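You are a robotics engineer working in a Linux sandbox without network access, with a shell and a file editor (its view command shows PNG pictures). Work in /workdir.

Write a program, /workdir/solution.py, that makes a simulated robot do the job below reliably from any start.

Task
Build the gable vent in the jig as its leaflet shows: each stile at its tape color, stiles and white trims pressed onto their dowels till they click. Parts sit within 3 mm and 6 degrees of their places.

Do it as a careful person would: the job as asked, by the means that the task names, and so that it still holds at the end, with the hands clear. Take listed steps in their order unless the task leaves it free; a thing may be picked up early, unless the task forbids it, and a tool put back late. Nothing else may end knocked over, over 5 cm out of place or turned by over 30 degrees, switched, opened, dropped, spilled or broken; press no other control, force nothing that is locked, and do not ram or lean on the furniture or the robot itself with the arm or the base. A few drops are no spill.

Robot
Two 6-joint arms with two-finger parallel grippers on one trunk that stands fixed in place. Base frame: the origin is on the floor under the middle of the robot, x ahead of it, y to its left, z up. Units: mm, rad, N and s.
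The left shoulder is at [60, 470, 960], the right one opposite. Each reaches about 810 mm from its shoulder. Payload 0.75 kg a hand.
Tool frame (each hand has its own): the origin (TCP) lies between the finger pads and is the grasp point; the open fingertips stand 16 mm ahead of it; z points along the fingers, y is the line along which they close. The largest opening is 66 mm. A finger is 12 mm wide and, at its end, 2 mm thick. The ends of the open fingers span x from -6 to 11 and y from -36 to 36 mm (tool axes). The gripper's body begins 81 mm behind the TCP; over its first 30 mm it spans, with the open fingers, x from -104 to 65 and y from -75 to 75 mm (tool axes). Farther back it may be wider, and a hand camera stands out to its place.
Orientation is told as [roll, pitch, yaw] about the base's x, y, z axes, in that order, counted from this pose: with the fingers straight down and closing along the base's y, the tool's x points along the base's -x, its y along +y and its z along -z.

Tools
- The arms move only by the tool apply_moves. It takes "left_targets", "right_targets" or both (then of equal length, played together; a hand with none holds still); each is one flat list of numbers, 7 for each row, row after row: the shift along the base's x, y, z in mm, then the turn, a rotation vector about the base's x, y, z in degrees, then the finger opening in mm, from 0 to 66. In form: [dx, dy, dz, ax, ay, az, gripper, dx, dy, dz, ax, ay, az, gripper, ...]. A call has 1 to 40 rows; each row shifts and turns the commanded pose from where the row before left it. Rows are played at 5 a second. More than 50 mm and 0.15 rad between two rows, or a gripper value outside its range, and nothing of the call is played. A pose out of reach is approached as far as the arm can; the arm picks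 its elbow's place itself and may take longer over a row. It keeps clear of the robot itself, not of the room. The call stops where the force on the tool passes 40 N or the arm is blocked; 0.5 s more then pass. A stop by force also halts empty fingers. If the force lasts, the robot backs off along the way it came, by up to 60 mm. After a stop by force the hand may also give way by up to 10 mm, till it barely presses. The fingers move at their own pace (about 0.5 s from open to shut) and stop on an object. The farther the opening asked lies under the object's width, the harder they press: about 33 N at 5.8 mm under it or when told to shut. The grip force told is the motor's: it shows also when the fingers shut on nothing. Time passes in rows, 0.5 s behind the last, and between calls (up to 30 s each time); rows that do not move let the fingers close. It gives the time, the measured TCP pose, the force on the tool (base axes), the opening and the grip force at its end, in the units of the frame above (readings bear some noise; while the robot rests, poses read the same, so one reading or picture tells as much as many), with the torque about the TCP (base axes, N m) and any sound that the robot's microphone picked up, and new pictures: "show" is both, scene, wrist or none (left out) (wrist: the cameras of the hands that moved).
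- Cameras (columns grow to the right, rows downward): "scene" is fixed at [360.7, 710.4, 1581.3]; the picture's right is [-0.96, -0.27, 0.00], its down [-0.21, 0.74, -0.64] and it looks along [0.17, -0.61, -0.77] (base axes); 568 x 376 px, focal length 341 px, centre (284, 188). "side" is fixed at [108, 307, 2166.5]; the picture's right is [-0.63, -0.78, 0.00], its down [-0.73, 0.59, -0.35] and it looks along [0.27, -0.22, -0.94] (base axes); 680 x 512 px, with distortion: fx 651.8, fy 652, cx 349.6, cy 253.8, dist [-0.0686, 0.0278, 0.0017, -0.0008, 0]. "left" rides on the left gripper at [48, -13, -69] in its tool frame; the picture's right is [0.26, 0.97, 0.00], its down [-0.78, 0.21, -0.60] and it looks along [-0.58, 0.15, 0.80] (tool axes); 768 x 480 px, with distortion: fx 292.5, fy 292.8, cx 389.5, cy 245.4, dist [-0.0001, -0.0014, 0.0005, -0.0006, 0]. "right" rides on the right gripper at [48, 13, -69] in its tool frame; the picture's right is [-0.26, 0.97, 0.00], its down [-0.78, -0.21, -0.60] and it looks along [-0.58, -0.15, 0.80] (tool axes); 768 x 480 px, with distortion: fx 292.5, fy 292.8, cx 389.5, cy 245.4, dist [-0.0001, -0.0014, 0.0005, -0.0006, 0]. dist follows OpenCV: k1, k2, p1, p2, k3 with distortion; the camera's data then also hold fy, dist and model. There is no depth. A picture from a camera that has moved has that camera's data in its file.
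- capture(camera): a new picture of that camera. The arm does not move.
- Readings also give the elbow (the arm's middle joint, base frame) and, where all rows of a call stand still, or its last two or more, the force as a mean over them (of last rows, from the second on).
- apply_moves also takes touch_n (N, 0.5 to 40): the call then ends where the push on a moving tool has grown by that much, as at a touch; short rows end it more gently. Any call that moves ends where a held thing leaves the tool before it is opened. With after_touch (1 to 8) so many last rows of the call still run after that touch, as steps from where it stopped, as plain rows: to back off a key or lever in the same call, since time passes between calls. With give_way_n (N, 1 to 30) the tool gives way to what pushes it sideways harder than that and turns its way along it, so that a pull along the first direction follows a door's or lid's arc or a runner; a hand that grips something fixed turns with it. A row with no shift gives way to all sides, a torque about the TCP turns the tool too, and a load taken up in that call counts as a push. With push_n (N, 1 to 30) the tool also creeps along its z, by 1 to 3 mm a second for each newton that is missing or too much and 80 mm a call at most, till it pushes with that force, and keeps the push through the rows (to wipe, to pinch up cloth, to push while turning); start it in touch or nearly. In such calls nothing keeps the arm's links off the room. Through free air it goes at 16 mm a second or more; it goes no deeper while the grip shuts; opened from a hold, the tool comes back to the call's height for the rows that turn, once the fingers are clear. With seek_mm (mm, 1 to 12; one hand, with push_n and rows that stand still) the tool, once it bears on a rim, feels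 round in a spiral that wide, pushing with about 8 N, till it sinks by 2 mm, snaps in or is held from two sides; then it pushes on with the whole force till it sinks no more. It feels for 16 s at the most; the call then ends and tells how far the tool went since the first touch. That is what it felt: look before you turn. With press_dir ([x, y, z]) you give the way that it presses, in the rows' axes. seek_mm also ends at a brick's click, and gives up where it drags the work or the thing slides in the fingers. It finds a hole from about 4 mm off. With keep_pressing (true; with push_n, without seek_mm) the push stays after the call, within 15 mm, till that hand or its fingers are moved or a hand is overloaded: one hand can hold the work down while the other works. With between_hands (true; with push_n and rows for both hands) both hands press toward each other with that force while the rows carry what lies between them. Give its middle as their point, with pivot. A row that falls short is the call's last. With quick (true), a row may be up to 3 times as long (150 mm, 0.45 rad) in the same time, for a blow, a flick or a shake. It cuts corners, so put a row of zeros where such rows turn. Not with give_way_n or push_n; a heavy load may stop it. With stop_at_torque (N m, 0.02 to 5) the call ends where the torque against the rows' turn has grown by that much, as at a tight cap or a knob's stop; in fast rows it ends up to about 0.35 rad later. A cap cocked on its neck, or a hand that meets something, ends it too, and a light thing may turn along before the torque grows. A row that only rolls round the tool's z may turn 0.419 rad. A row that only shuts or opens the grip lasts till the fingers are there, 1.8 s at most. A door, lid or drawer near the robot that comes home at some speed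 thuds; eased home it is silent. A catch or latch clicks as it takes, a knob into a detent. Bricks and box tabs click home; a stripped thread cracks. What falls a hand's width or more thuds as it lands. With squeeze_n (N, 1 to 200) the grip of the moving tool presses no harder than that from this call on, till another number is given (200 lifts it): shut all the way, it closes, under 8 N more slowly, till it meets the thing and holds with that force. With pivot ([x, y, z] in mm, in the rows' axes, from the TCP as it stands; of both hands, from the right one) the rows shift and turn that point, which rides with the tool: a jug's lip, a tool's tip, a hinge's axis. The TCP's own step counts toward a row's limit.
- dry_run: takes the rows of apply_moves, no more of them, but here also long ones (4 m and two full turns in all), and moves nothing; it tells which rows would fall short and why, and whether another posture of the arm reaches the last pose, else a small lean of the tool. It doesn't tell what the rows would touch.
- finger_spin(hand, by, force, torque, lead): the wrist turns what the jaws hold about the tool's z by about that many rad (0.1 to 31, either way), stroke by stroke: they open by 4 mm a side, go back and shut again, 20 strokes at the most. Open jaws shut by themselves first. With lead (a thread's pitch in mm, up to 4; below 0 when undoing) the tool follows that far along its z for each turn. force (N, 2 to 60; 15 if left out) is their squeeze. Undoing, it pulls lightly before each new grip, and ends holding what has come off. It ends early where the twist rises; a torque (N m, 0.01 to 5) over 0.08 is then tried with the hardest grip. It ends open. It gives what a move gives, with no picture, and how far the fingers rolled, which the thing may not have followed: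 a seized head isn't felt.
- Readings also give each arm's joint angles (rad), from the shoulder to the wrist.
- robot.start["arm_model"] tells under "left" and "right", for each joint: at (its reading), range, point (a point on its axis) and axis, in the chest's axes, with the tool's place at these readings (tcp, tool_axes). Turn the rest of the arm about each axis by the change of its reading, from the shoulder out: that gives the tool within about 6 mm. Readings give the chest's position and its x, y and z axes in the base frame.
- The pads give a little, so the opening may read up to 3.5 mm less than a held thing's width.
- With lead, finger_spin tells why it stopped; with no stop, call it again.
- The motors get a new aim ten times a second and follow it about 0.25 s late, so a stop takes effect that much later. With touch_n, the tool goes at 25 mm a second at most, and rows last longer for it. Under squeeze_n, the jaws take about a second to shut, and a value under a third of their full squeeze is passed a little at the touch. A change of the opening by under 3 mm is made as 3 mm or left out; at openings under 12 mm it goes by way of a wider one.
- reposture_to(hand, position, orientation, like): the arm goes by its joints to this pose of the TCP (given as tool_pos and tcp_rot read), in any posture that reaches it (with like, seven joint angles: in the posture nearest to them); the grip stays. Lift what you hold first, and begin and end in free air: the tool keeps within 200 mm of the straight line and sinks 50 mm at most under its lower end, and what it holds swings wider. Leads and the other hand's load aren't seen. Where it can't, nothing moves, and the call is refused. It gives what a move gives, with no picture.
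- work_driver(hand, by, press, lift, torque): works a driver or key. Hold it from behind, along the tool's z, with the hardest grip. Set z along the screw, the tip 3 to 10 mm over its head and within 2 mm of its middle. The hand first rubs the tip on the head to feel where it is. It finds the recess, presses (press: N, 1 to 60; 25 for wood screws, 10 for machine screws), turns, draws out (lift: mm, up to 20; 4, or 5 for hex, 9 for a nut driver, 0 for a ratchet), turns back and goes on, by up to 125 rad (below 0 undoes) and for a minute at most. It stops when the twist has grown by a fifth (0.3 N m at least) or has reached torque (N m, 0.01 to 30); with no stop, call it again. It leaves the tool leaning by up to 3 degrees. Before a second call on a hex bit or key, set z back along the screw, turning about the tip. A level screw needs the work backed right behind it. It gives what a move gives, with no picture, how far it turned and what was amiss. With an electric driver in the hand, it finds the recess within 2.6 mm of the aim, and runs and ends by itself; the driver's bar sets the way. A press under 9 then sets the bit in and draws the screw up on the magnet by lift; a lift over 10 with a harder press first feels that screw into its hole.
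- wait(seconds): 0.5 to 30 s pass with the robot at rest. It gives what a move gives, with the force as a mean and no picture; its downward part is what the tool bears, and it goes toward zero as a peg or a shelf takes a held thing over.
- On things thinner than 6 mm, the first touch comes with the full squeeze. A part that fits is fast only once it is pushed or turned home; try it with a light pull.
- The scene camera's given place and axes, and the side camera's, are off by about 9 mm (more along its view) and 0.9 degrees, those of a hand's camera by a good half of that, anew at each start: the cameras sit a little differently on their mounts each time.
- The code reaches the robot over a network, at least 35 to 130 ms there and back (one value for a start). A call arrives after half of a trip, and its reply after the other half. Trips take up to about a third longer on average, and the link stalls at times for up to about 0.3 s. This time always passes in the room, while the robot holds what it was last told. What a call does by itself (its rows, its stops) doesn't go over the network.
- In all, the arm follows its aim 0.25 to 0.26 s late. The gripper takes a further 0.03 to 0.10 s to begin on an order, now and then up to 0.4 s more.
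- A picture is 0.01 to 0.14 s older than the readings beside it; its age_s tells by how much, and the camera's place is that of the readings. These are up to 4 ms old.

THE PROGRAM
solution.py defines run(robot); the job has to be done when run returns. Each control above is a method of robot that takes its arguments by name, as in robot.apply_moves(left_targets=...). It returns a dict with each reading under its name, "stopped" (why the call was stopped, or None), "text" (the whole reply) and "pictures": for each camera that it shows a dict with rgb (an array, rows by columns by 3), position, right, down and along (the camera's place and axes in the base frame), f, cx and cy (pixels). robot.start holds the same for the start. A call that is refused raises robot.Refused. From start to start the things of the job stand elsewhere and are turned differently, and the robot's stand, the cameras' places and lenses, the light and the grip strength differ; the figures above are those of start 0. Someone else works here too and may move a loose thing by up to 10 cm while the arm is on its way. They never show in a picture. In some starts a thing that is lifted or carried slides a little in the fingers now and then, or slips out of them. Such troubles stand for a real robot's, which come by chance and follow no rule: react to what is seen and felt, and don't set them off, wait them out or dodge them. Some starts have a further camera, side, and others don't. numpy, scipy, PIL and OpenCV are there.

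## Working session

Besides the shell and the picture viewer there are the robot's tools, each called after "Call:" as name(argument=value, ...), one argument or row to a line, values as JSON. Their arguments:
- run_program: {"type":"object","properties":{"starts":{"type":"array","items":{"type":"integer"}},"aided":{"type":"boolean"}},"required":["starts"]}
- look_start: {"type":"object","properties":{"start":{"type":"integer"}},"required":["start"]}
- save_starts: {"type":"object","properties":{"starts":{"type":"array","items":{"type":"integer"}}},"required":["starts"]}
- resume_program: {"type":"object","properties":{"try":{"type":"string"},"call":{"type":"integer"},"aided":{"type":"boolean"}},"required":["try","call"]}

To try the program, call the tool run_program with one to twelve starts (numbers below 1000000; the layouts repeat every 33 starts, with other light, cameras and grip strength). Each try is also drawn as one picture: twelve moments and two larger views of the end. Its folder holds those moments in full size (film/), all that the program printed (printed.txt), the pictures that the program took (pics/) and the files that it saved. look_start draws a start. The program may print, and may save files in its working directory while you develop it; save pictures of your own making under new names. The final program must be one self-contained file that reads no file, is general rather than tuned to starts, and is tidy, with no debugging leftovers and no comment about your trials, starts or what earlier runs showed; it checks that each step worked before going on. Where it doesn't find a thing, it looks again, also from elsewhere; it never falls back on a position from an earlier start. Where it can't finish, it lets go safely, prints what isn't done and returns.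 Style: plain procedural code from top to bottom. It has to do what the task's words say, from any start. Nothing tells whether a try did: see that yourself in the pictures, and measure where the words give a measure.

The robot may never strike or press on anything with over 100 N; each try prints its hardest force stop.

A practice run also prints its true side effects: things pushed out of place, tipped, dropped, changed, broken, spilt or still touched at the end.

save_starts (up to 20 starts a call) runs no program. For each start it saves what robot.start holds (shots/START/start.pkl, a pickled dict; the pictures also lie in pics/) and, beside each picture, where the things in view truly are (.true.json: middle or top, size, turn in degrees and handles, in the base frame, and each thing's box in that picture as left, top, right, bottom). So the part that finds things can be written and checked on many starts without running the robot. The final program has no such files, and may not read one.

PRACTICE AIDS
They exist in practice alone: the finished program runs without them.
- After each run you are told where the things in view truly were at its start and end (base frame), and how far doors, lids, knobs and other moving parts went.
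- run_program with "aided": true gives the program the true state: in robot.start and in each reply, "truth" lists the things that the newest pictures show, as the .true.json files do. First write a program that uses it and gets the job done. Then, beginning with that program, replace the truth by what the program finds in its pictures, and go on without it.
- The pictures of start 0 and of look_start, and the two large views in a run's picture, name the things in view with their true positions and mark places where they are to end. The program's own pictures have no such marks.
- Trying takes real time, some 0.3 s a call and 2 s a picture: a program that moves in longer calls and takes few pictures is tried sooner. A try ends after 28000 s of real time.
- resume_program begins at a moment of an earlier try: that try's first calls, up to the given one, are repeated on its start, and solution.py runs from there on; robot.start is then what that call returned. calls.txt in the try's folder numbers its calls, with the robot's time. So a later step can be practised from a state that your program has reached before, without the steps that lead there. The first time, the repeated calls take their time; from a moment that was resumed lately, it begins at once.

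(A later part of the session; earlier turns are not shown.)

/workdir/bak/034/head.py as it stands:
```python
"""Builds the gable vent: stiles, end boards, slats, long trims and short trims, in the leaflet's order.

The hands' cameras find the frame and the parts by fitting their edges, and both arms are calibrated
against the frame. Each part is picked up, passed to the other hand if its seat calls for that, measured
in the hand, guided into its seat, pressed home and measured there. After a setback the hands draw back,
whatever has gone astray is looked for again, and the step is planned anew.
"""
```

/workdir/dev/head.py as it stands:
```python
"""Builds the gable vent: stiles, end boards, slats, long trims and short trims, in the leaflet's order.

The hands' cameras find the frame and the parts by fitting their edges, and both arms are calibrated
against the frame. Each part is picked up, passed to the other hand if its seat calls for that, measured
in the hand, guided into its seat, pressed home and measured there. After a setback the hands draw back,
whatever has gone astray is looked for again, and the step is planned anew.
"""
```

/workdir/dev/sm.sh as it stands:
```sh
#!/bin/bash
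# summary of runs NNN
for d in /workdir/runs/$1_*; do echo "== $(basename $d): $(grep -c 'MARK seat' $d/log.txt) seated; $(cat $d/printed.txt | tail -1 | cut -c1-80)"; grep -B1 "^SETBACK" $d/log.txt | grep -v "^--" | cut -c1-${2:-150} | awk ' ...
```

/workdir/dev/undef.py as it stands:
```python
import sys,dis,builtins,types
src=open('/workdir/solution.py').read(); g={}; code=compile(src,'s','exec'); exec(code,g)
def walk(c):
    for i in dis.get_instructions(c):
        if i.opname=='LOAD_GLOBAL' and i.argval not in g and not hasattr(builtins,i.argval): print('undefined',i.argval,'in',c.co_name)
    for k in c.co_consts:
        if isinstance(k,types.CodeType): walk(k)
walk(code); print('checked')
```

Call:
run_program(
  starts=[309,314,316,317,318,319,320],
  aided=true,
)

```text
start 309: the program ran to its end; ended at 1563 s after 852 calls; force stops 0; side effects: none; picture: runs/038_start309/film.png
truly, at the start (base frame, mm): end board middle [526.0, -206.0, 773.0], turned -84.0 degrees; end board middle [560.0, -202.0, 773.0], turned -84.0 degrees; cedar slat middle [357.0, -224.0, 770.0], turned -84.0 degrees; cedar slat middle [391.0, -221.0, 770.0], turned -84.0 degrees; cedar slat middle [425.0, -217.0, 770.0], turned -84.0 degrees; cedar slat middle [459.0, -213.0, 770.0], turned -84.0 degrees; cedar slat middle [492.0, -209.0, 770.0], turned -84.0 degrees; blue taped stile middle [440.0, 295.0, 767.0], turned 1.0 degrees; green taped stile middle [451.0, 360.0, 767.0], turned 0.0 degrees; long trim middle [477.0, 416.0, 749.0], turned -3.0 degrees; long trim middle [474.0, 562.0, 749.0], turned 171.0 degrees; short trim middle [393.0, -406.0, 749.0], turned 79.0 degrees; short trim middle [527.0, -346.0, 749.0], turned -5.0 degrees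; slat rack middle [459.0, -213.0, 750.0], turned -84.0 degrees; screen frame middle [480.0, 80.0, 753.0], turned -90.0 degrees
truly, at the end (base frame, mm): end board middle [480.0, -40.0, 779.0], turned 180.0 degrees; end board middle [480.0, 198.0, 779.0], turned 0.0 degrees; cedar slat middle [481.0, -2.0, 772.0], turned 180.0 degrees; cedar slat middle [480.0, 38.0, 772.0], turned 180.0 degrees; cedar slat middle [481.0, 78.0, 772.0], turned 180.0 degrees; cedar slat middle [481.0, 118.0, 772.0], turned 180.0 degrees; cedar slat middle [481.0, 158.0, 772.0], turned 180.0 degrees; blue taped stile middle [402.0, 80.0, 779.0], turned -90.0 degrees; green taped stile middle [560.0, 79.0, 779.0], turned -90.0 degrees; long trim middle [399.0, 80.0, 805.0], turned 90.0 degrees; long trim middle [563.0, 79.0, 805.0], turned -90.0 degrees; short trim middle [480.0, -40.0, 805.0], turned 0.0 degrees; short trim middle [480.0, 199.0, 805.0], turned 180.0 degrees; slat rack middle [460.0, -213.0, 750.0], turned -83.0 degrees
DONE 0

start 314: the program ran to its end; ended at 1392 s after 746 calls; force stops 0; side effects: none; picture: runs/038_start314/film.png
truly, at the start (base frame, mm): end board middle [497.0, -305.0, 773.0], turned -95.0 degrees; end board middle [531.0, -308.0, 773.0], turned -95.0 degrees; cedar slat middle [328.0, -290.0, 770.0], turned -95.0 degrees; cedar slat middle [362.0, -293.0, 770.0], turned -95.0 degrees; cedar slat middle [396.0, -296.0, 770.0], turned -95.0 degrees; cedar slat middle [429.0, -299.0, 770.0], turned -95.0 degrees; cedar slat middle [463.0, -302.0, 770.0], turned -95.0 degrees; blue taped stile middle [414.0, 184.0, 767.0], turned 1.0 degrees; green taped stile middle [469.0, 237.0, 767.0], turned -2.0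 degrees; long trim middle [420.0, 306.0, 749.0], turned 173.0 degrees; long trim middle [634.0, 396.0, 749.0], turned 177.0 degrees; short trim middle [325.0, -444.0, 749.0], turned 49.0 degrees; short trim middle [632.0, -462.0, 749.0], turned -80.0 degrees; screen frame middle [430.0, -20.0, 753.0], turned -90.0 degrees; slat rack middle [429.0, -299.0, 750.0], turned -95.0 degrees
truly, at the end (base frame, mm): end board middle [429.0, -140.0, 779.0], turned 0.0 degrees; end board middle [431.0, 98.0, 779.0], turned 0.0 degrees; cedar slat middle [431.0, -22.0, 772.0], turned 0.0 degrees; cedar slat middle [430.0, 18.0, 772.0], turned 0.0 degrees; cedar slat middle [430.0, -102.0, 772.0], turned 180.0 degrees; cedar slat middle [429.0, -62.0, 772.0], turned 180.0 degrees; cedar slat middle [430.0, 58.0, 772.0], turned 0.0 degrees; blue taped stile middle [351.0, -20.0, 779.0], turned -90.0 degrees; green taped stile middle [509.0, -21.0, 779.0], turned -90.0 degrees; long trim middle [512.0, -21.0, 805.0], turned -90.0 degrees; long trim middle [348.0, -20.0, 805.0], turned 90.0 degrees; short trim middle [429.0, -140.0, 805.0], turned 179.0 degrees; short trim middle [431.0, 98.0, 805.0], turned 180.0 degrees; slat rack middle [428.0, -300.0, 750.0], turned -95.0 degrees
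DONE 0

start 316: the program ran to its end; ended at 1463 s after 821 calls; force stops 1, the hardest at 43 N; side effects: none; picture: runs/038_start316/film.png
truly, at the start (base frame, mm): end board middle [586.0, -229.0, 773.0], turned -85.0 degrees; end board middle [620.0, -226.0, 773.0], turned -85.0 degrees; cedar slat middle [417.0, -242.0, 770.0], turned -85.0 degrees; cedar slat middle [451.0, -240.0, 770.0], turned -85.0 degrees; cedar slat middle [485.0, -237.0, 770.0], turned -85.0 degrees; cedar slat middle [519.0, -234.0, 770.0], turned -85.0 degrees; cedar slat middle [552.0, -231.0, 770.0], turned -85.0 degrees; blue taped stile middle [462.0, 288.0, 767.0], turned -3.0 degrees; green taped stile middle [475.0, 356.0, 767.0], turned -2.0 degrees; long trim middle [470.0, 409.0, 749.0], turned 1.0 degrees; long trim middle [529.0, 554.0, 749.0], turned 39.0 degrees; short trim middle [357.0, -398.0, 749.0], turned -59.0 degrees; short trim middle [525.0, -390.0, 749.0], turned 179.0 degrees; slat rack middle [519.0, -234.0, 750.0], turned -85.0 degrees; screen frame middle [480.0, 80.0, 753.0], turned -90.0 degrees
truly, at the end (base frame, mm): end board middle [480.0, -40.0, 779.0], turned 180.0 degrees; end board middle [480.0, 199.0, 779.0], turned 0.0 degrees; cedar slat middle [479.0, -2.0, 772.0], turned 180.0 degrees; cedar slat middle [481.0, 38.0, 772.0], turned 0.0 degrees; cedar slat middle [481.0, 78.0, 772.0], turned 180.0 degrees; cedar slat middle [480.0, 118.0, 772.0], turned 180.0 degrees; cedar slat middle [480.0, 158.0, 772.0], turned 180.0 degrees; blue taped stile middle [401.0, 79.0, 779.0], turned -90.0 degrees; green taped stile middle [559.0, 79.0, 779.0], turned -90.0 degrees; long trim middle [562.0, 79.0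, 805.0], turned 90.0 degrees; long trim middle [398.0, 79.0, 805.0], turned 90.0 degrees; short trim middle [480.0, -40.0, 805.0], turned 0.0 degrees; short trim middle [480.0, 199.0, 805.0], turned -180.0 degrees; slat rack middle [521.0, -234.0, 750.0], turned -85.0 degrees
DONE 0

start 317: the program ran to its end; ended at 1831 s after 1022 calls; force stops 2, the hardest at 42 N; side effects: none; picture: runs/038_start317/film.png
truly, at the start (base frame, mm): end board middle [583.0, -249.0, 773.0], turned -77.0 degrees; end board middle [616.0, -241.0, 773.0], turned -77.0 degrees; cedar slat middle [417.0, -287.0, 770.0], turned -77.0 degrees; cedar slat middle [450.0, -279.0, 770.0], turned -77.0 degrees; cedar slat middle [483.0, -271.0, 770.0], turned -77.0 degrees; cedar slat middle [516.0, -264.0, 770.0], turned -77.0 degrees; cedar slat middle [549.0, -256.0, 770.0], turned -77.0 degrees; blue taped stile middle [485.0, 233.0, 767.0], turned 4.0 degrees; green taped stile middle [507.0, 291.0, 767.0], turned 1.0 degrees; long trim middle [509.0, 390.0, 749.0], turned 5.0 degrees; long trim middle [518.0, 491.0, 749.0], turned -167.0 degrees; short trim middle [426.0, -462.0, 749.0], turned 50.0 degrees; short trim middle [718.0, -453.0, 749.0], turned 13.0 degrees; screen frame middle [480.0, 30.0, 753.0], turned -90.0 degrees; slat rack middle [516.0, -264.0, 750.0], turned -77.0 degrees
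truly, at the end (base frame, mm): end board middle [481.0, -90.0, 779.0], turned 0.0 degrees; end board middle [481.0, 148.0, 779.0], turned 0.0 degrees; cedar slat middle [482.0, -52.0, 772.0], turned 0.0 degrees; cedar slat middle [480.0, -12.0, 772.0], turned -180.0 degrees; cedar slat middle [480.0, 68.0, 772.0], turned -180.0 degrees; cedar slat middle [480.0, 28.0, 772.0], turned -180.0 degrees; cedar slat middle [481.0, 108.0, 772.0], turned -180.0 degrees; blue taped stile middle [402.0, 29.0, 779.0], turned -90.0 degrees; green taped stile middle [560.0, 29.0, 779.0], turned -90.0 degrees; long trim middle [563.0, 29.0, 805.0], turned -90.0 degrees; long trim middle [399.0, 29.0, 805.0], turned -90.0 degrees; short trim middle [481.0, -90.0, 805.0], turned -180.0 degrees; short trim middle [481.0, 148.0, 805.0], turned -180.0 degrees; slat rack middle [560.0, -209.0, 750.0], turned -85.0 degrees
DONE 0

start 318: the program ran to its end; ended at 1508 s after 872 calls; force stops 0; side effects: none; picture: runs/038_start318/film.png
truly, at the start (base frame, mm): end board middle [460.0, -194.0, 773.0], turned -86.0 degrees; end board middle [494.0, -192.0, 773.0], turned -86.0 degrees; cedar slat middle [290.0, -205.0, 770.0], turned -86.0 degrees; cedar slat middle [324.0, -203.0, 770.0], turned -86.0 degrees; cedar slat middle [358.0, -201.0, 770.0], turned -86.0 degrees; cedar slat middle [392.0, -199.0, 770.0], turned -86.0 degrees; cedar slat middle [426.0, -196.0, 770.0], turned -86.0 degrees; blue taped stile middle [395.0, 298.0, 767.0], turned 2.0 degrees; green taped stile middle [490.0, 343.0, 767.0], turned -1.0 degrees; long trim middle [408.0, 419.0, 749.0], turned -2.0 degrees; long trim middle [386.0, 554.0, 749.0], turned -23.0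 degrees; short trim middle [408.0, -388.0, 749.0], turned -127.0 degrees; short trim middle [655.0, -254.0, 749.0], turned -4.0 degrees; slat rack middle [392.0, -199.0, 750.0], turned -86.0 degrees; screen frame middle [430.0, 80.0, 753.0], turned -90.0 degrees
truly, at the end (base frame, mm): end board middle [431.0, -39.0, 779.0], turned 0.0 degrees; end board middle [431.0, 199.0, 779.0], turned 0.0 degrees; cedar slat middle [431.0, -1.0, 772.0], turned 0.0 degrees; cedar slat middle [431.0, 39.0, 772.0], turned 180.0 degrees; cedar slat middle [431.0, 79.0, 772.0], turned 180.0 degrees; cedar slat middle [430.0, 119.0, 772.0], turned 180.0 degrees; cedar slat middle [431.0, 159.0, 772.0], turned 0.0 degrees; blue taped stile middle [352.0, 80.0, 779.0], turned -90.0 degrees; green taped stile middle [510.0, 80.0, 779.0], turned -90.0 degrees; long trim middle [513.0, 80.0, 805.0], turned 90.0 degrees; long trim middle [349.0, 80.0, 805.0], turned -90.0 degrees; short trim middle [431.0, -39.0, 805.0], turned 0.0 degrees; short trim middle [431.0, 199.0, 805.0], turned 180.0 degrees; slat rack middle [391.0, -199.0, 750.0], turned -87.0 degrees
DONE 0

start 319: the program ran to its end; ended at 1478 s after 826 calls; force stops 0; side effects: none; picture: runs/038_start319/film.png
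truly, at the start (base frame, mm): end board middle [524.0, -382.0, 773.0], turned -96.0 degrees; end board middle [558.0, -385.0, 773.0], turned -96.0 degrees; cedar slat middle [355.0, -363.0, 770.0], turned -96.0 degrees; cedar slat middle [389.0, -367.0, 770.0], turned -96.0 degrees; cedar slat middle [422.0, -370.0, 770.0], turned -96.0 degrees; cedar slat middle [456.0, -374.0, 770.0], turned -96.0 degrees; cedar slat middle [490.0, -378.0, 770.0], turned -96.0 degrees; blue taped stile middle [571.0, 126.0, 767.0], turned 1.0 degrees; green taped stile middle [495.0, 190.0, 767.0], turned -1.0 degrees; long trim middle [502.0, 247.0, 749.0], turned 3.0 degrees; long trim middle [560.0, 363.0, 749.0], turned 20.0 degrees; short trim middle [384.0, -554.0, 749.0], turned 27.0 degrees; short trim middle [509.0, -559.0, 749.0], turned -114.0 degrees; slat rack middle [456.0, -374.0, 750.0], turned -96.0 degrees; screen frame middle [480.0, -70.0, 753.0], turned -90.0 degrees
truly, at the end (base frame, mm): end board middle [481.0, -189.0, 779.0], turned 0.0 degrees; end board middle [480.0, 49.0, 779.0], turned -180.0 degrees; cedar slat middle [480.0, -152.0, 772.0], turned -180.0 degrees; cedar slat middle [480.0, -112.0, 772.0], turned -180.0 degrees; cedar slat middle [481.0, -32.0, 772.0], turned -180.0 degrees; cedar slat middle [481.0, 8.0, 772.0], turned -180.0 degrees; cedar slat middle [480.0, -72.0, 772.0], turned -180.0 degrees; blue taped stile middle [402.0, -71.0, 779.0], turned -90.0 degrees; green taped stile middle [560.0, -71.0, 779.0], turned -90.0 degrees; long trim middle [399.0, -71.0, 805.0], turned -90.0 degrees; long trim middle [563.0, -70.0, 805.0], turned -90.0 degrees; short trim middle [480.0, 49.0, 805.0], turned -180.0 degrees;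 short trim middle [481.0, -189.0, 805.0], turned -180.0 degrees; slat rack middle [456.0, -374.0, 750.0], turned -97.0 degrees
DONE 0

start 320: the program ran to its end; ended at 1469 s after 847 calls; force stops 0; side effects: none; picture: runs/038_start320/film.png
truly, at the start (base frame, mm): end board middle [487.0, -272.0, 773.0], turned -102.0 degrees; end board middle [521.0, -279.0, 773.0], turned -102.0 degrees; cedar slat middle [321.0, -236.0, 770.0], turned -102.0 degrees; cedar slat middle [355.0, -243.0, 770.0], turned -102.0 degrees; cedar slat middle [388.0, -251.0, 770.0], turned -102.0 degrees; cedar slat middle [421.0, -258.0, 770.0], turned -102.0 degrees; cedar slat middle [454.0, -265.0, 770.0], turned -102.0 degrees; blue taped stile middle [390.0, 243.0, 767.0], turned -6.0 degrees; green taped stile middle [433.0, 300.0, 767.0], turned -3.0 degrees; long trim middle [393.0, 362.0, 749.0], turned 176.0 degrees; long trim middle [398.0, 494.0, 749.0], turned 26.0 degrees; short trim middle [326.0, -458.0, 749.0], turned -130.0 degrees; short trim middle [607.0, -372.0, 749.0], turned -76.0 degrees; slat rack middle [421.0, -258.0, 750.0], turned -102.0 degrees; screen frame middle [430.0, 30.0, 753.0], turned -90.0 degrees
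truly, at the end (base frame, mm): end board middle [431.0, -90.0, 779.0], turned 0.0 degrees; end board middle [431.0, 148.0, 779.0], turned 0.0 degrees; cedar slat middle [432.0, -52.0, 772.0], turned 0.0 degrees; cedar slat middle [431.0, -12.0, 772.0], turned 0.0 degrees; cedar slat middle [432.0, 28.0, 772.0], turned 0.0 degrees; cedar slat middle [432.0, 68.0, 772.0], turned 0.0 degrees; cedar slat middle [431.0, 108.0, 772.0], turned 0.0 degrees; blue taped stile middle [352.0, 29.0, 779.0], turned -90.0 degrees; green taped stile middle [510.0, 29.0, 779.0], turned -90.0 degrees; long trim middle [349.0, 29.0, 805.0], turned -90.0 degrees; long trim middle [513.0, 29.0, 805.0], turned 90.0 degrees; short trim middle [431.0, -90.0, 805.0], turned 0.0 degrees; short trim middle [431.0, 148.0, 805.0], turned -180.0 degrees; slat rack middle [422.0, -258.0, 750.0], turned -103.0 degrees
DONE 0
```

```bash
cd /workdir; mkdir -p bak/038 && cp dev/p*.py bak/038/; dev/sm.sh 038 110; for d in runs/038_*; do echo -n "$(grep -c FORCED $d/log.txt)/$(grep -c '  doubt' $d/log.txt) "; done; echo; show(){ n=$(grep -n "limit at" runs/$1/log.txt | head -1 | cut -d: -f1); sed -n "$((n-$2)),$((n+$3))p" runs/$1/log.txt | grep -v "slip guess\|search\|  guess" | cut -c1-200; }; show 038_start316 10 10; echo; grep -n "rack \[" runs/038_start317/log.txt | cut -c1-70
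```

```text
== 038_start309: 13 seated; DONE 0
    blue stile: the blue stile is not seen in the hand @ 147 97
== 038_start314: 13 seated; DONE 0
    blue stile: the blue stile is not seen in the hand @ 143 96
== 038_start316: 13 seated; DONE 0
    blue stile: the blue stile is not seen in the hand @ 159 95
    slat: stopped in row 8 (left hand): the force on the tool passed its limit at 43 N (the readings are from afte @ 370 152
== 038_start317: 13 seated; DONE 0
    green stile: the green stile has slipped out of the left hand @ 68 76
    blue stile: the blue stile is not seen in the hand @ 177 139
    slat: the slat has slipped out of the right hand @ 449 212
    slat: the hand does not get round the slat @ 475 224
    slat: the slat is no longer where it was @ 491 234
    slat: the slat is no longer where it was @ 556 257
    slat: the hand does not get round the slat @ 582 275
    slat: stopped in row 1 (right hand): the force on the tool passed its limit at 41 N (the readings are from aft @ 604 287
    slat: stopped in row 1 (right hand): the force on the tool passed its limit at 42 N (the readings are from aft @ 629 299
    slat: the hand does not get round the slat @ 653 311
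    long trim: the fingers did not close on the long trim @ 798 360
== 038_start318: 13 seated; DONE 0
    blue stile: the blue stile is not seen in the hand @ 156 98
    long trim: the long trim has slipped out of the left hand @ 614 224
    long trim: the long trim has slipped out of the left hand @ 691 248
== 038_start319: 13 seated; DONE 0
    blue stile: the blue stile is not seen in the hand @ 148 100
== 038_start320: 13 seated; DONE 0
    blue stile: the blue stile is not seen in the hand @ 152 97
8/7 7/6 6/5 7/6 6/5 7/7 7/6 
  plan slat right w8x32a-30 3.9 pass 351
   148 fit slat left 0.89 89 0.9 105 0.13
   149 fit slat right 0.94 16 0.9 105 0.13
      hold change [-0.9  0.2  0.2  0.6 -0.3  0.2]
   150 fit slat left 0.86 68 0.89 201 0.13
   151 fit slat left 0.89 89 0.89 201 0.13
   152 fit slat right 0.94 44 0.89 201 0.13
      hold change [-0.3 -0.7  0.2 -0.3  0.   0. ]
  >> 370 stopped in row 8 (left hand): the force on the tool passed its limit at 43 N (the readings are from after the stop); the commanded pose is now the measured one
slat: stopped in row 8 (left hand): the force on the tool passed its limit at 43 N (the readings are from after the stop); the commanded pose is now the measured one
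SETBACK 370 152 [([479.0, -2.0, 772.0], 180, [751.0, 793.0]), ([425.0, 29.0, 937.0], 80, [860.0, 1013.0]), ([485.0, -237.0, 770.0], -86, [746.0, 795.0]), ([519.0, -234.0, 770.0], -86, [746.0, 795.0]),
  plan slat right w8x32a-30 3.9 pass 372
   153 fit slat left 0.83 100 0.88 159 0.4
   154 fit slat right 0.97 59 0.88 159 0.4
      hold change [-0.1 -0.4  1.2  0.5  0.1  0.3]
   155 fit slat left 0.94 32 0.89 162 1.14
   156 fit slat left 0.87 104 0.89 162 1.14

43:   43 rack [ 517.7  -267.62  739.  ] 102.98 [0.62 0.55 0.92 0.89 0.
44:   44 rack [ 518.51 -267.59  738.83] -77.1 [0.89 0.89 0.83 0.93 0.9
45:   45 rack [ 484.86 -275.07  739.1 ] 103.0 [0.56 0.92 0.89 0.84 0.9
46:   46 rack [ 485.63 -274.98  739.25] -77.15 [0.01 0.9  0.89 0.81 0.
47:   47 rack [ 551.32 -259.84  738.51] 103.05 [0.   0.62 0.55 0.92 0.
48:   48 rack [ 551.41 -259.82  738.84] -77.06 [0.89 0.83 0.92 0.93 0.
238:   150 rack [ 517.87 -266.6   739.08] -76.91 [0.92 0.   0.86 0.94 
240:   151 rack [ 518.27 -267.64  738.71] -76.92 [0.94 1.   0.94 0.98 
266:   160 rack [ 516.13 -269.16  737.87] -76.85 [0.96 0.94 0.92 0.95 
268:   161 rack [ 516.7  -268.23  738.03] -76.95 [0.93 0.94 0.94 0.93 
306:   175 rack [ 519.05 -266.03  739.36] -77.04 [0.94 0.91 0.87 0.89 
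308:   176 rack [ 518.46 -266.98  739.55] -77.06 [0.93 0.95 0.91 0.93 
346:   190 rack [ 517.04 -267.39  739.5 ] -77.27 [0.94 0.94 0.92 0.68]
348:   191 rack [ 518.41 -267.27  739.23] -77.05 [0.89 0.94 0.9  0.84]
398:   211 rack [ 516.59 -266.47  738.99] -77.14 [0.95 0.95 0.93] 207.
400:   212 rack [ 517.38 -267.77  738.66] -77.14 [0.85 0.96 0.93] 438.
444:   234 rack [ 523.42 -264.33  739.14] -82.18 [0.02 0.54] 44.76
448:   235 rack [ 584.77 -213.07  738.29] 97.63 [0.89 0.88] 147.11
449:   236 rack [ 551.53 -217.18  738.52] -82.24 [0.87 0.9 ] 151.47
450:   237 rack [ 487.85 -121.5   738.49] 0.4 [0.88 0.28] 36.03
451:   238 rack [487.06 -89.69 738.71] -179.52 [0.29 0.9 ] 25.98
452:   239 rack [ 496.04 -114.45  738.56] 22.8 [0.31 0.19] 15.46
453:   240 rack [483.89 -84.23 738.66] -157.17 [0.17 0.3 ] 14.27
497:   257 rack [ 584.64 -214.62  738.4 ] 97.5 [0.01 0.91] 83.2
501:   258 rack [481.62 -89.59 737.72] -177.64 [0.82 0.23] 20.02
502:   259 rack [ 476.73 -122.21  737.95] 0.7 [0.16 0.83] 26.57
503:   260 rack [480.2  -81.5  738.36] -158.38 [0.28 0.14] 13.14
504:   261 rack [ 490.84 -112.96  738.38] 20.62 [0.15 0.23] 12.61
505:   262 rack [ 616.96 -211.03  738.41] 97.89 [0.02 0.87] 86.41
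506:   263 rack [ 583.25 -215.12  738.38] -82.35 [0.88 0.01] 106.78
659:   340 rack [ 597.6  -215.9   738.62] 95.46 [0.94] 139.1
661:   341 rack [ 597.11 -216.47  738.6 ] 95.55 [0.91] 190.2
```

```bash
cd /workdir && cat dev/final.sh && bash dev/final.sh && python3 dev/undef.py; wc -l solution.py; grep -n "#dev\|truth\|open(\|pickle\|imwrite" solution.py | head
```

```text
#!/bin/bash
# builds the final solution.py (no development lines)
cd /workdir; python3 - <<'PY'
import glob,re,ast
s='\n\n'.join(open(f).read().strip('\n')+'\n' for f in ['dev/head.py']+sorted(glob.glob('dev/p[0-9]_*.py')))
s=''.join(l for l in s.splitlines(True) if not l.rstrip().endswith('#dev'))
s=re.sub(r'\n{4,}','\n\n\n',s).replace('"""\n\n\nfrom types','"""\n\nfrom types')
ast.parse(s); open('solution.py','w').write(s)
names=[n.name for n in ast.parse(s).body if isinstance(n,(ast.FunctionDef,ast.ClassDef))]+[t.id for n in ast.parse(s).body if isinstance(n,ast.Assign) for t in n.targets if isinstance(t,ast.Name)]
print(len(s.splitlines()),'lines; unused:',[n for n in names if len(re.findall(r'\b'+n+r'\b',s))<2 and n!='run'],'; longest',max(map(len,s.splitlines())))
PY
2655 lines; unused: [] ; longest 148
checked
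2655 solution.py
```

```bash
cd /workdir && cp solution.py bak/final_v3.py
```

```text
(no output)
```

Call:
run_program(
  starts=[401,405,410,415,420,424,428],
)

```text
start 401: the program ran to its end; ended at 1455 s after 816 calls; force stops 0; side effects: none; picture: runs/039_start401/film.png
truly, at the start (base frame, mm): end board middle [653.0, -244.0, 773.0], turned -92.0 degrees; end board middle [687.0, -245.0, 773.0], turned -92.0 degrees; cedar slat middle [483.0, -239.0, 770.0], turned -92.0 degrees; cedar slat middle [517.0, -240.0, 770.0], turned -92.0 degrees; cedar slat middle [551.0, -241.0, 770.0], turned -92.0 degrees; cedar slat middle [585.0, -242.0, 770.0], turned -92.0 degrees; cedar slat middle [619.0, -243.0, 770.0], turned -92.0 degrees; blue taped stile middle [707.0, 239.0, 767.0], turned -7.0 degrees; green taped stile middle [624.0, 299.0, 767.0], turned 2.0 degrees; long trim middle [535.0, 390.0, 749.0], turned 180.0 degrees; long trim middle [551.0, 533.0, 749.0], turned 18.0 degrees; short trim middle [553.0, -364.0, 749.0], turned 10.0 degrees; short trim middle [572.0, -475.0, 749.0], turned 0.0 degrees; screen frame middle [580.0, 30.0, 753.0], turned -90.0 degrees; slat rack middle [585.0, -242.0, 750.0], turned -92.0 degrees
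truly, at the end (base frame, mm): end board middle [581.0, -89.0, 779.0], turned -180.0 degrees; end board middle [579.0, 149.0, 779.0], turned 0.0 degrees; cedar slat middle [580.0, -52.0, 772.0], turned 0.0 degrees; cedar slat middle [581.0, -12.0, 772.0], turned 0.0 degrees; cedar slat middle [581.0, 28.0, 772.0], turned 0.0 degrees; cedar slat middle [581.0, 68.0, 772.0], turned 0.0 degrees; cedar slat middle [579.0, 108.0, 772.0], turned -180.0 degrees; blue taped stile middle [501.0, 30.0, 779.0], turned -90.0 degrees; green taped stile middle [659.0, 30.0, 779.0], turned -90.0 degrees; long trim middle [662.0, 31.0, 805.0], turned 90.0 degrees; long trim middle [498.0, 30.0, 805.0], turned -90.0 degrees; short trim middle [579.0, 149.0, 805.0], turned 1.0 degrees; short trim middle [581.0, -89.0, 805.0], turned 0.0 degrees; slat rack middle [582.0, -242.0, 750.0], turned -92.0 degrees
The vent is built.

start 405: the program ran to its end; ended at 1599 s after 861 calls; force stops 0; side effects: none; picture: runs/039_start405/film.png
truly, at the start (base frame, mm): end board middle [600.0, -270.0, 773.0], turned -85.0 degrees; end board middle [634.0, -267.0, 773.0], turned -85.0 degrees; cedar slat middle [431.0, -284.0, 770.0], turned -85.0 degrees; cedar slat middle [465.0, -281.0, 770.0], turned -85.0 degrees; cedar slat middle [498.0, -278.0, 770.0], turned -85.0 degrees; cedar slat middle [532.0, -275.0, 770.0], turned -85.0 degrees; cedar slat middle [566.0, -273.0, 770.0], turned -85.0 degrees; blue taped stile middle [545.0, 180.0, 767.0], turned -8.0 degrees; green taped stile middle [629.0, 240.0, 767.0], turned -180.0 degrees; long trim middle [675.0, 312.0, 749.0], turned 2.0 degrees; long trim middle [556.0, 417.0, 749.0], turned 6.0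 degrees; short trim middle [527.0, -526.0, 749.0], turned -148.0 degrees; short trim middle [707.0, -428.0, 749.0], turned 62.0 degrees; screen frame middle [580.0, -20.0, 753.0], turned -90.0 degrees
truly, at the end (base frame, mm): end board middle [581.0, -139.0, 779.0], turned 180.0 degrees; end board middle [580.0, 100.0, 779.0], turned 0.0 degrees; cedar slat middle [581.0, -101.0, 772.0], turned 180.0 degrees; cedar slat middle [581.0, -61.0, 772.0], turned 0.0 degrees; cedar slat middle [581.0, -21.0, 772.0], turned 0.0 degrees; cedar slat middle [581.0, 19.0, 772.0], turned 0.0 degrees; cedar slat middle [581.0, 59.0, 772.0], turned 0.0 degrees; blue taped stile middle [502.0, -20.0, 779.0], turned -90.0 degrees; green taped stile middle [660.0, -20.0, 779.0], turned -90.0 degrees; long trim middle [663.0, -20.0, 805.0], turned -90.0 degrees; long trim middle [499.0, -20.0, 805.0], turned -90.0 degrees; short trim middle [581.0, -139.0, 805.0], turned 180.0 degrees; short trim middle [580.0, 100.0, 805.0], turned -180.0 degrees; slat rack middle [530.0, -276.0, 750.0], turned -85.0 degrees
The vent is built.

start 410: the program ran to its end; ended at 1440 s after 817 calls; force stops 0; side effects: none; picture: runs/039_start410/film.png
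truly, at the start (base frame, mm): end board middle [558.0, -368.0, 773.0], turned -83.0 degrees; end board middle [592.0, -364.0, 773.0], turned -83.0 degrees; cedar slat middle [389.0, -389.0, 770.0], turned -83.0 degrees; cedar slat middle [423.0, -385.0, 770.0], turned -83.0 degrees; cedar slat middle [457.0, -380.0, 770.0], turned -83.0 degrees; cedar slat middle [491.0, -376.0, 770.0], turned -83.0 degrees; cedar slat middle [524.0, -372.0, 770.0], turned -83.0 degrees; blue taped stile middle [433.0, 126.0, 767.0], turned 8.0 degrees; green taped stile middle [466.0, 203.0, 767.0], turned 4.0 degrees; long trim middle [470.0, 281.0, 749.0], turned 0.0 degrees; long trim middle [456.0, 410.0, 749.0], turned 146.0 degrees; short trim middle [436.0, -530.0, 749.0], turned 153.0 degrees; short trim middle [699.0, -389.0, 749.0], turned -142.0 degrees; slat rack middle [491.0, -376.0, 750.0], turned -83.0 degrees; screen frame middle [480.0, -70.0, 753.0], turned -90.0 degrees
truly, at the end (base frame, mm): end board middle [481.0, -189.0, 779.0], turned 0.0 degrees; end board middle [480.0, 49.0, 779.0], turned -180.0 degrees; cedar slat middle [481.0, -152.0, 772.0], turned -180.0 degrees; cedar slat middle [480.0, -112.0, 772.0], turned -180.0 degrees; cedar slat middle [481.0, -32.0, 772.0], turned -180.0 degrees; cedar slat middle [480.0, -72.0, 772.0], turned -180.0 degrees; cedar slat middle [480.0, 8.0, 772.0], turned -180.0 degrees; blue taped stile middle [401.0, -71.0, 779.0], turned -90.0 degrees; green taped stile middle [559.0, -70.0, 779.0], turned -90.0 degrees; long trim middle [398.0, -71.0, 805.0], turned 90.0 degrees; long trim middle [562.0, -70.0, 805.0], turned -90.0 degrees; short trim middle [480.0, 49.0, 805.0], turned 0.0 degrees; short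 trim middle [481.0, -189.0, 805.0], turned -179.0 degrees; slat rack middle [484.0, -377.0, 750.0], turned -83.0 degrees
blue stile: the left hand does not get to its place
The vent is built.

start 415: the program ran to its end; ended at 1347 s after 763 calls; force stops 0; side effects: none; picture: runs/039_start415/film.png
truly, at the start (base frame, mm): end board middle [586.0, -229.0, 773.0], turned -85.0 degrees; end board middle [620.0, -226.0, 773.0], turned -85.0 degrees; cedar slat middle [417.0, -242.0, 770.0], turned -85.0 degrees; cedar slat middle [451.0, -240.0, 770.0], turned -85.0 degrees; cedar slat middle [485.0, -237.0, 770.0], turned -85.0 degrees; cedar slat middle [519.0, -234.0, 770.0], turned -85.0 degrees; cedar slat middle [552.0, -231.0, 770.0], turned -85.0 degrees; blue taped stile middle [462.0, 288.0, 767.0], turned -3.0 degrees; green taped stile middle [475.0, 356.0, 767.0], turned -2.0 degrees; long trim middle [470.0, 409.0, 749.0], turned 1.0 degrees; long trim middle [529.0, 554.0, 749.0], turned 39.0 degrees; short trim middle [357.0, -398.0, 749.0], turned -59.0 degrees; short trim middle [525.0, -390.0, 749.0], turned 179.0 degrees; screen frame middle [480.0, 80.0, 753.0], turned -90.0 degrees; slat rack middle [519.0, -234.0, 750.0], turned -85.0 degrees; gable vent leaflet middle [763.0, 128.0, 873.0], turned -80.0 degrees
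truly, at the end (base frame, mm): end board middle [481.0, -39.0, 779.0], turned 180.0 degrees; end board middle [481.0, 199.0, 779.0], turned 0.0 degrees; cedar slat middle [481.0, -1.0, 772.0], turned 180.0 degrees; cedar slat middle [481.0, 39.0, 772.0], turned 180.0 degrees; cedar slat middle [481.0, 79.0, 772.0], turned 180.0 degrees; cedar slat middle [482.0, 119.0, 772.0], turned 180.0 degrees; cedar slat middle [481.0, 159.0, 772.0], turned 180.0 degrees; blue taped stile middle [402.0, 80.0, 779.0], turned -90.0 degrees; green taped stile middle [560.0, 80.0, 779.0], turned -90.0 degrees; long trim middle [563.0, 80.0, 805.0], turned 90.0 degrees; long trim middle [399.0, 80.0, 805.0], turned 90.0 degrees; short trim middle [481.0, -39.0, 805.0], turned 0.0 degrees; short trim middle [481.0, 199.0, 805.0], turned 180.0 degrees; slat rack middle [513.0, -235.0, 750.0], turned -85.0 degrees
The vent is built.

start 420: the program ran to its end; ended at 1338 s after 741 calls; force stops 0; side effects: none; picture: runs/039_start420/film.png
truly, at the start (base frame, mm): end board middle [528.0, -246.0, 773.0], turned -83.0 degrees; end board middle [562.0, -242.0, 773.0], turned -83.0 degrees; cedar slat middle [359.0, -266.0, 770.0], turned -83.0 degrees; cedar slat middle [393.0, -262.0, 770.0], turned -83.0 degrees; cedar slat middle [426.0, -258.0, 770.0], turned -83.0 degrees; cedar slat middle [460.0, -254.0, 770.0], turned -83.0 degrees; cedar slat middle [494.0, -250.0, 770.0], turned -83.0 degrees; blue taped stile middle [418.0, 237.0, 767.0], turned 8.0 degrees; green taped stile middle [400.0, 299.0, 767.0], turned 1.0 degrees; long trim middle [410.0, 377.0, 749.0], turned 7.0 degrees; long trim middle [480.0, 523.0, 749.0], turned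 -155.0 degrees; short trim middle [359.0, -468.0, 749.0], turned 63.0 degrees; short trim middle [601.0, -396.0, 749.0], turned 13.0 degrees; screen frame middle [430.0, 30.0, 753.0], turned -90.0 degrees; slat rack middle [460.0, -254.0, 750.0], turned -83.0 degrees; gable vent leaflet middle [752.0, 11.0, 873.0], turned -82.0 degrees
truly, at the end (base frame, mm): end board middle [431.0, -89.0, 779.0], turned 0.0 degrees; end board middle [431.0, 148.0, 779.0], turned 0.0 degrees; cedar slat middle [430.0, -53.0, 772.0], turned 0.0 degrees; cedar slat middle [430.0, -13.0, 772.0], turned 0.0 degrees; cedar slat middle [430.0, 27.0, 772.0], turned 0.0 degrees; cedar slat middle [430.0, 67.0, 772.0], turned 0.0 degrees; cedar slat middle [431.0, 107.0, 772.0], turned 0.0 degrees; blue taped stile middle [352.0, 29.0, 779.0], turned -90.0 degrees; green taped stile middle [510.0, 29.0, 779.0], turned -90.0 degrees; long trim middle [513.0, 29.0, 805.0], turned 90.0 degrees; long trim middle [349.0, 29.0, 805.0], turned -90.0 degrees; short trim middle [431.0, -89.0, 805.0], turned 180.0 degrees; short trim middle [431.0, 148.0, 805.0], turned -180.0 degrees; slat rack middle [458.0, -255.0, 750.0], turned -84.0 degrees
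The vent is built.

start 424: the program ran to its end; ended at 1575 s after 828 calls; force stops 0; side effects: none; picture: runs/039_start424/film.png
truly, at the start (base frame, mm): end board middle [551.0, -183.0, 773.0], turned -91.0 degrees; end board middle [585.0, -184.0, 773.0], turned -91.0 degrees; cedar slat middle [381.0, -179.0, 770.0], turned -91.0 degrees; cedar slat middle [415.0, -180.0, 770.0], turned -91.0 degrees; cedar slat middle [449.0, -181.0, 770.0], turned -91.0 degrees; cedar slat middle [483.0, -182.0, 770.0], turned -91.0 degrees; cedar slat middle [517.0, -182.0, 770.0], turned -91.0 degrees; blue taped stile middle [537.0, 298.0, 767.0], turned -1.0 degrees; green taped stile middle [546.0, 352.0, 767.0], turned 2.0 degrees; long trim middle [604.0, 442.0, 749.0], turned -175.0 degrees; long trim middle [624.0, 532.0, 749.0], turned -2.0 degrees; short trim middle [487.0, -362.0, 749.0], turned 56.0 degrees; short trim middle [631.0, -389.0, 749.0], turned 136.0 degrees; slat rack middle [483.0, -182.0, 750.0], turned -91.0 degrees; screen frame middle [530.0, 80.0, 753.0], turned -90.0 degrees
truly, at the end (base frame, mm): end board middle [531.0, -39.0, 779.0], turned -180.0 degrees; end board middle [531.0, 198.0, 779.0], turned 0.0 degrees; cedar slat middle [530.0, -2.0, 772.0], turned 0.0 degrees; cedar slat middle [532.0, 38.0, 772.0], turned -180.0 degrees; cedar slat middle [532.0, 78.0, 772.0], turned -180.0 degrees; cedar slat middle [532.0, 118.0, 772.0], turned -180.0 degrees; cedar slat middle [531.0, 158.0, 772.0], turned -180.0 degrees; blue taped stile middle [452.0, 80.0, 779.0], turned -90.0 degrees; green taped stile middle [610.0, 80.0, 779.0], turned -90.0 degrees; long trim middle [449.0, 80.0,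 805.0], turned 90.0 degrees; long trim middle [613.0, 80.0, 805.0], turned -90.0 degrees; short trim middle [531.0, -39.0, 805.0], turned 0.0 degrees; short trim middle [531.0, 198.0, 805.0], turned 0.0 degrees; slat rack middle [477.0, -182.0, 750.0], turned -91.0 degrees
long trim: the fingers did not close on the long trim
The vent is built.

start 428: the program ran to its end; ended at 1481 s after 816 calls; force stops 0; side effects: none; picture: runs/039_start428/film.png
truly, at the start (base frame, mm): end board middle [546.0, -232.0, 773.0], turned -85.0 degrees; end board middle [580.0, -229.0, 773.0], turned -85.0 degrees; cedar slat middle [376.0, -246.0, 770.0], turned -85.0 degrees; cedar slat middle [410.0, -243.0, 770.0], turned -85.0 degrees; cedar slat middle [444.0, -240.0, 770.0], turned -85.0 degrees; cedar slat middle [478.0, -238.0, 770.0], turned -85.0 degrees; cedar slat middle [512.0, -235.0, 770.0], turned -85.0 degrees; blue taped stile middle [602.0, 216.0, 767.0], turned -179.0 degrees; green taped stile middle [713.0, 273.0, 767.0], turned 175.0 degrees; long trim middle [597.0, 363.0, 749.0], turned 0.0 degrees; long trim middle [629.0, 448.0, 749.0], turned 11.0 degrees; short trim middle [420.0, -408.0, 749.0], turned -91.0 degrees; short trim middle [603.0, -417.0, 749.0], turned 151.0 degrees; slat rack middle [478.0, -238.0, 750.0], turned -85.0 degrees; screen frame middle [530.0, 30.0, 753.0], turned -90.0 degrees
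truly, at the end (base frame, mm): end board middle [531.0, -88.0, 779.0], turned 180.0 degrees; end board middle [531.0, 149.0, 779.0], turned 0.0 degrees; cedar slat middle [530.0, -51.0, 772.0], turned 0.0 degrees; cedar slat middle [531.0, -11.0, 772.0], turned 180.0 degrees; cedar slat middle [531.0, 29.0, 772.0], turned 180.0 degrees; cedar slat middle [531.0, 69.0, 772.0], turned 180.0 degrees; cedar slat middle [531.0, 109.0, 772.0], turned 180.0 degrees; blue taped stile middle [452.0, 31.0, 779.0], turned -90.0 degrees; green taped stile middle [610.0, 31.0, 779.0], turned -90.0 degrees; long trim middle [449.0, 31.0, 805.0], turned -90.0 degrees; long trim middle [613.0, 31.0, 805.0], turned -90.0 degrees; short trim middle [531.0, -88.0, 805.0], turned 180.0 degrees; short trim middle [531.0, 149.0, 805.0], turned 0.0 degrees; slat rack middle [477.0, -238.0, 750.0], turned -85.0 degrees
The vent is built.
```

```bash
cd /workdir; ls runs/039_start401; head -5 runs/039_start401/calls.txt; for d in runs/039_start*; do echo $d $(grep -ci "snap\|click" $d/calls.txt) $(grep -ci "thud" $d/calls.txt); done
```

```text
calls.txt
film
film.png
pics
printed.txt
solution.py
1 0.8 s reposture_to
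2 2.4 s apply_moves
3 3.3 s reposture_to
4 7.7 s apply_moves
5 7.8 s capture
runs/039_start401 0 0
runs/039_start405 0 0
runs/039_start410 0 0
runs/039_start415 0 0
runs/039_start420 0 0
runs/039_start424 0 0
runs/039_start428 0 0
```

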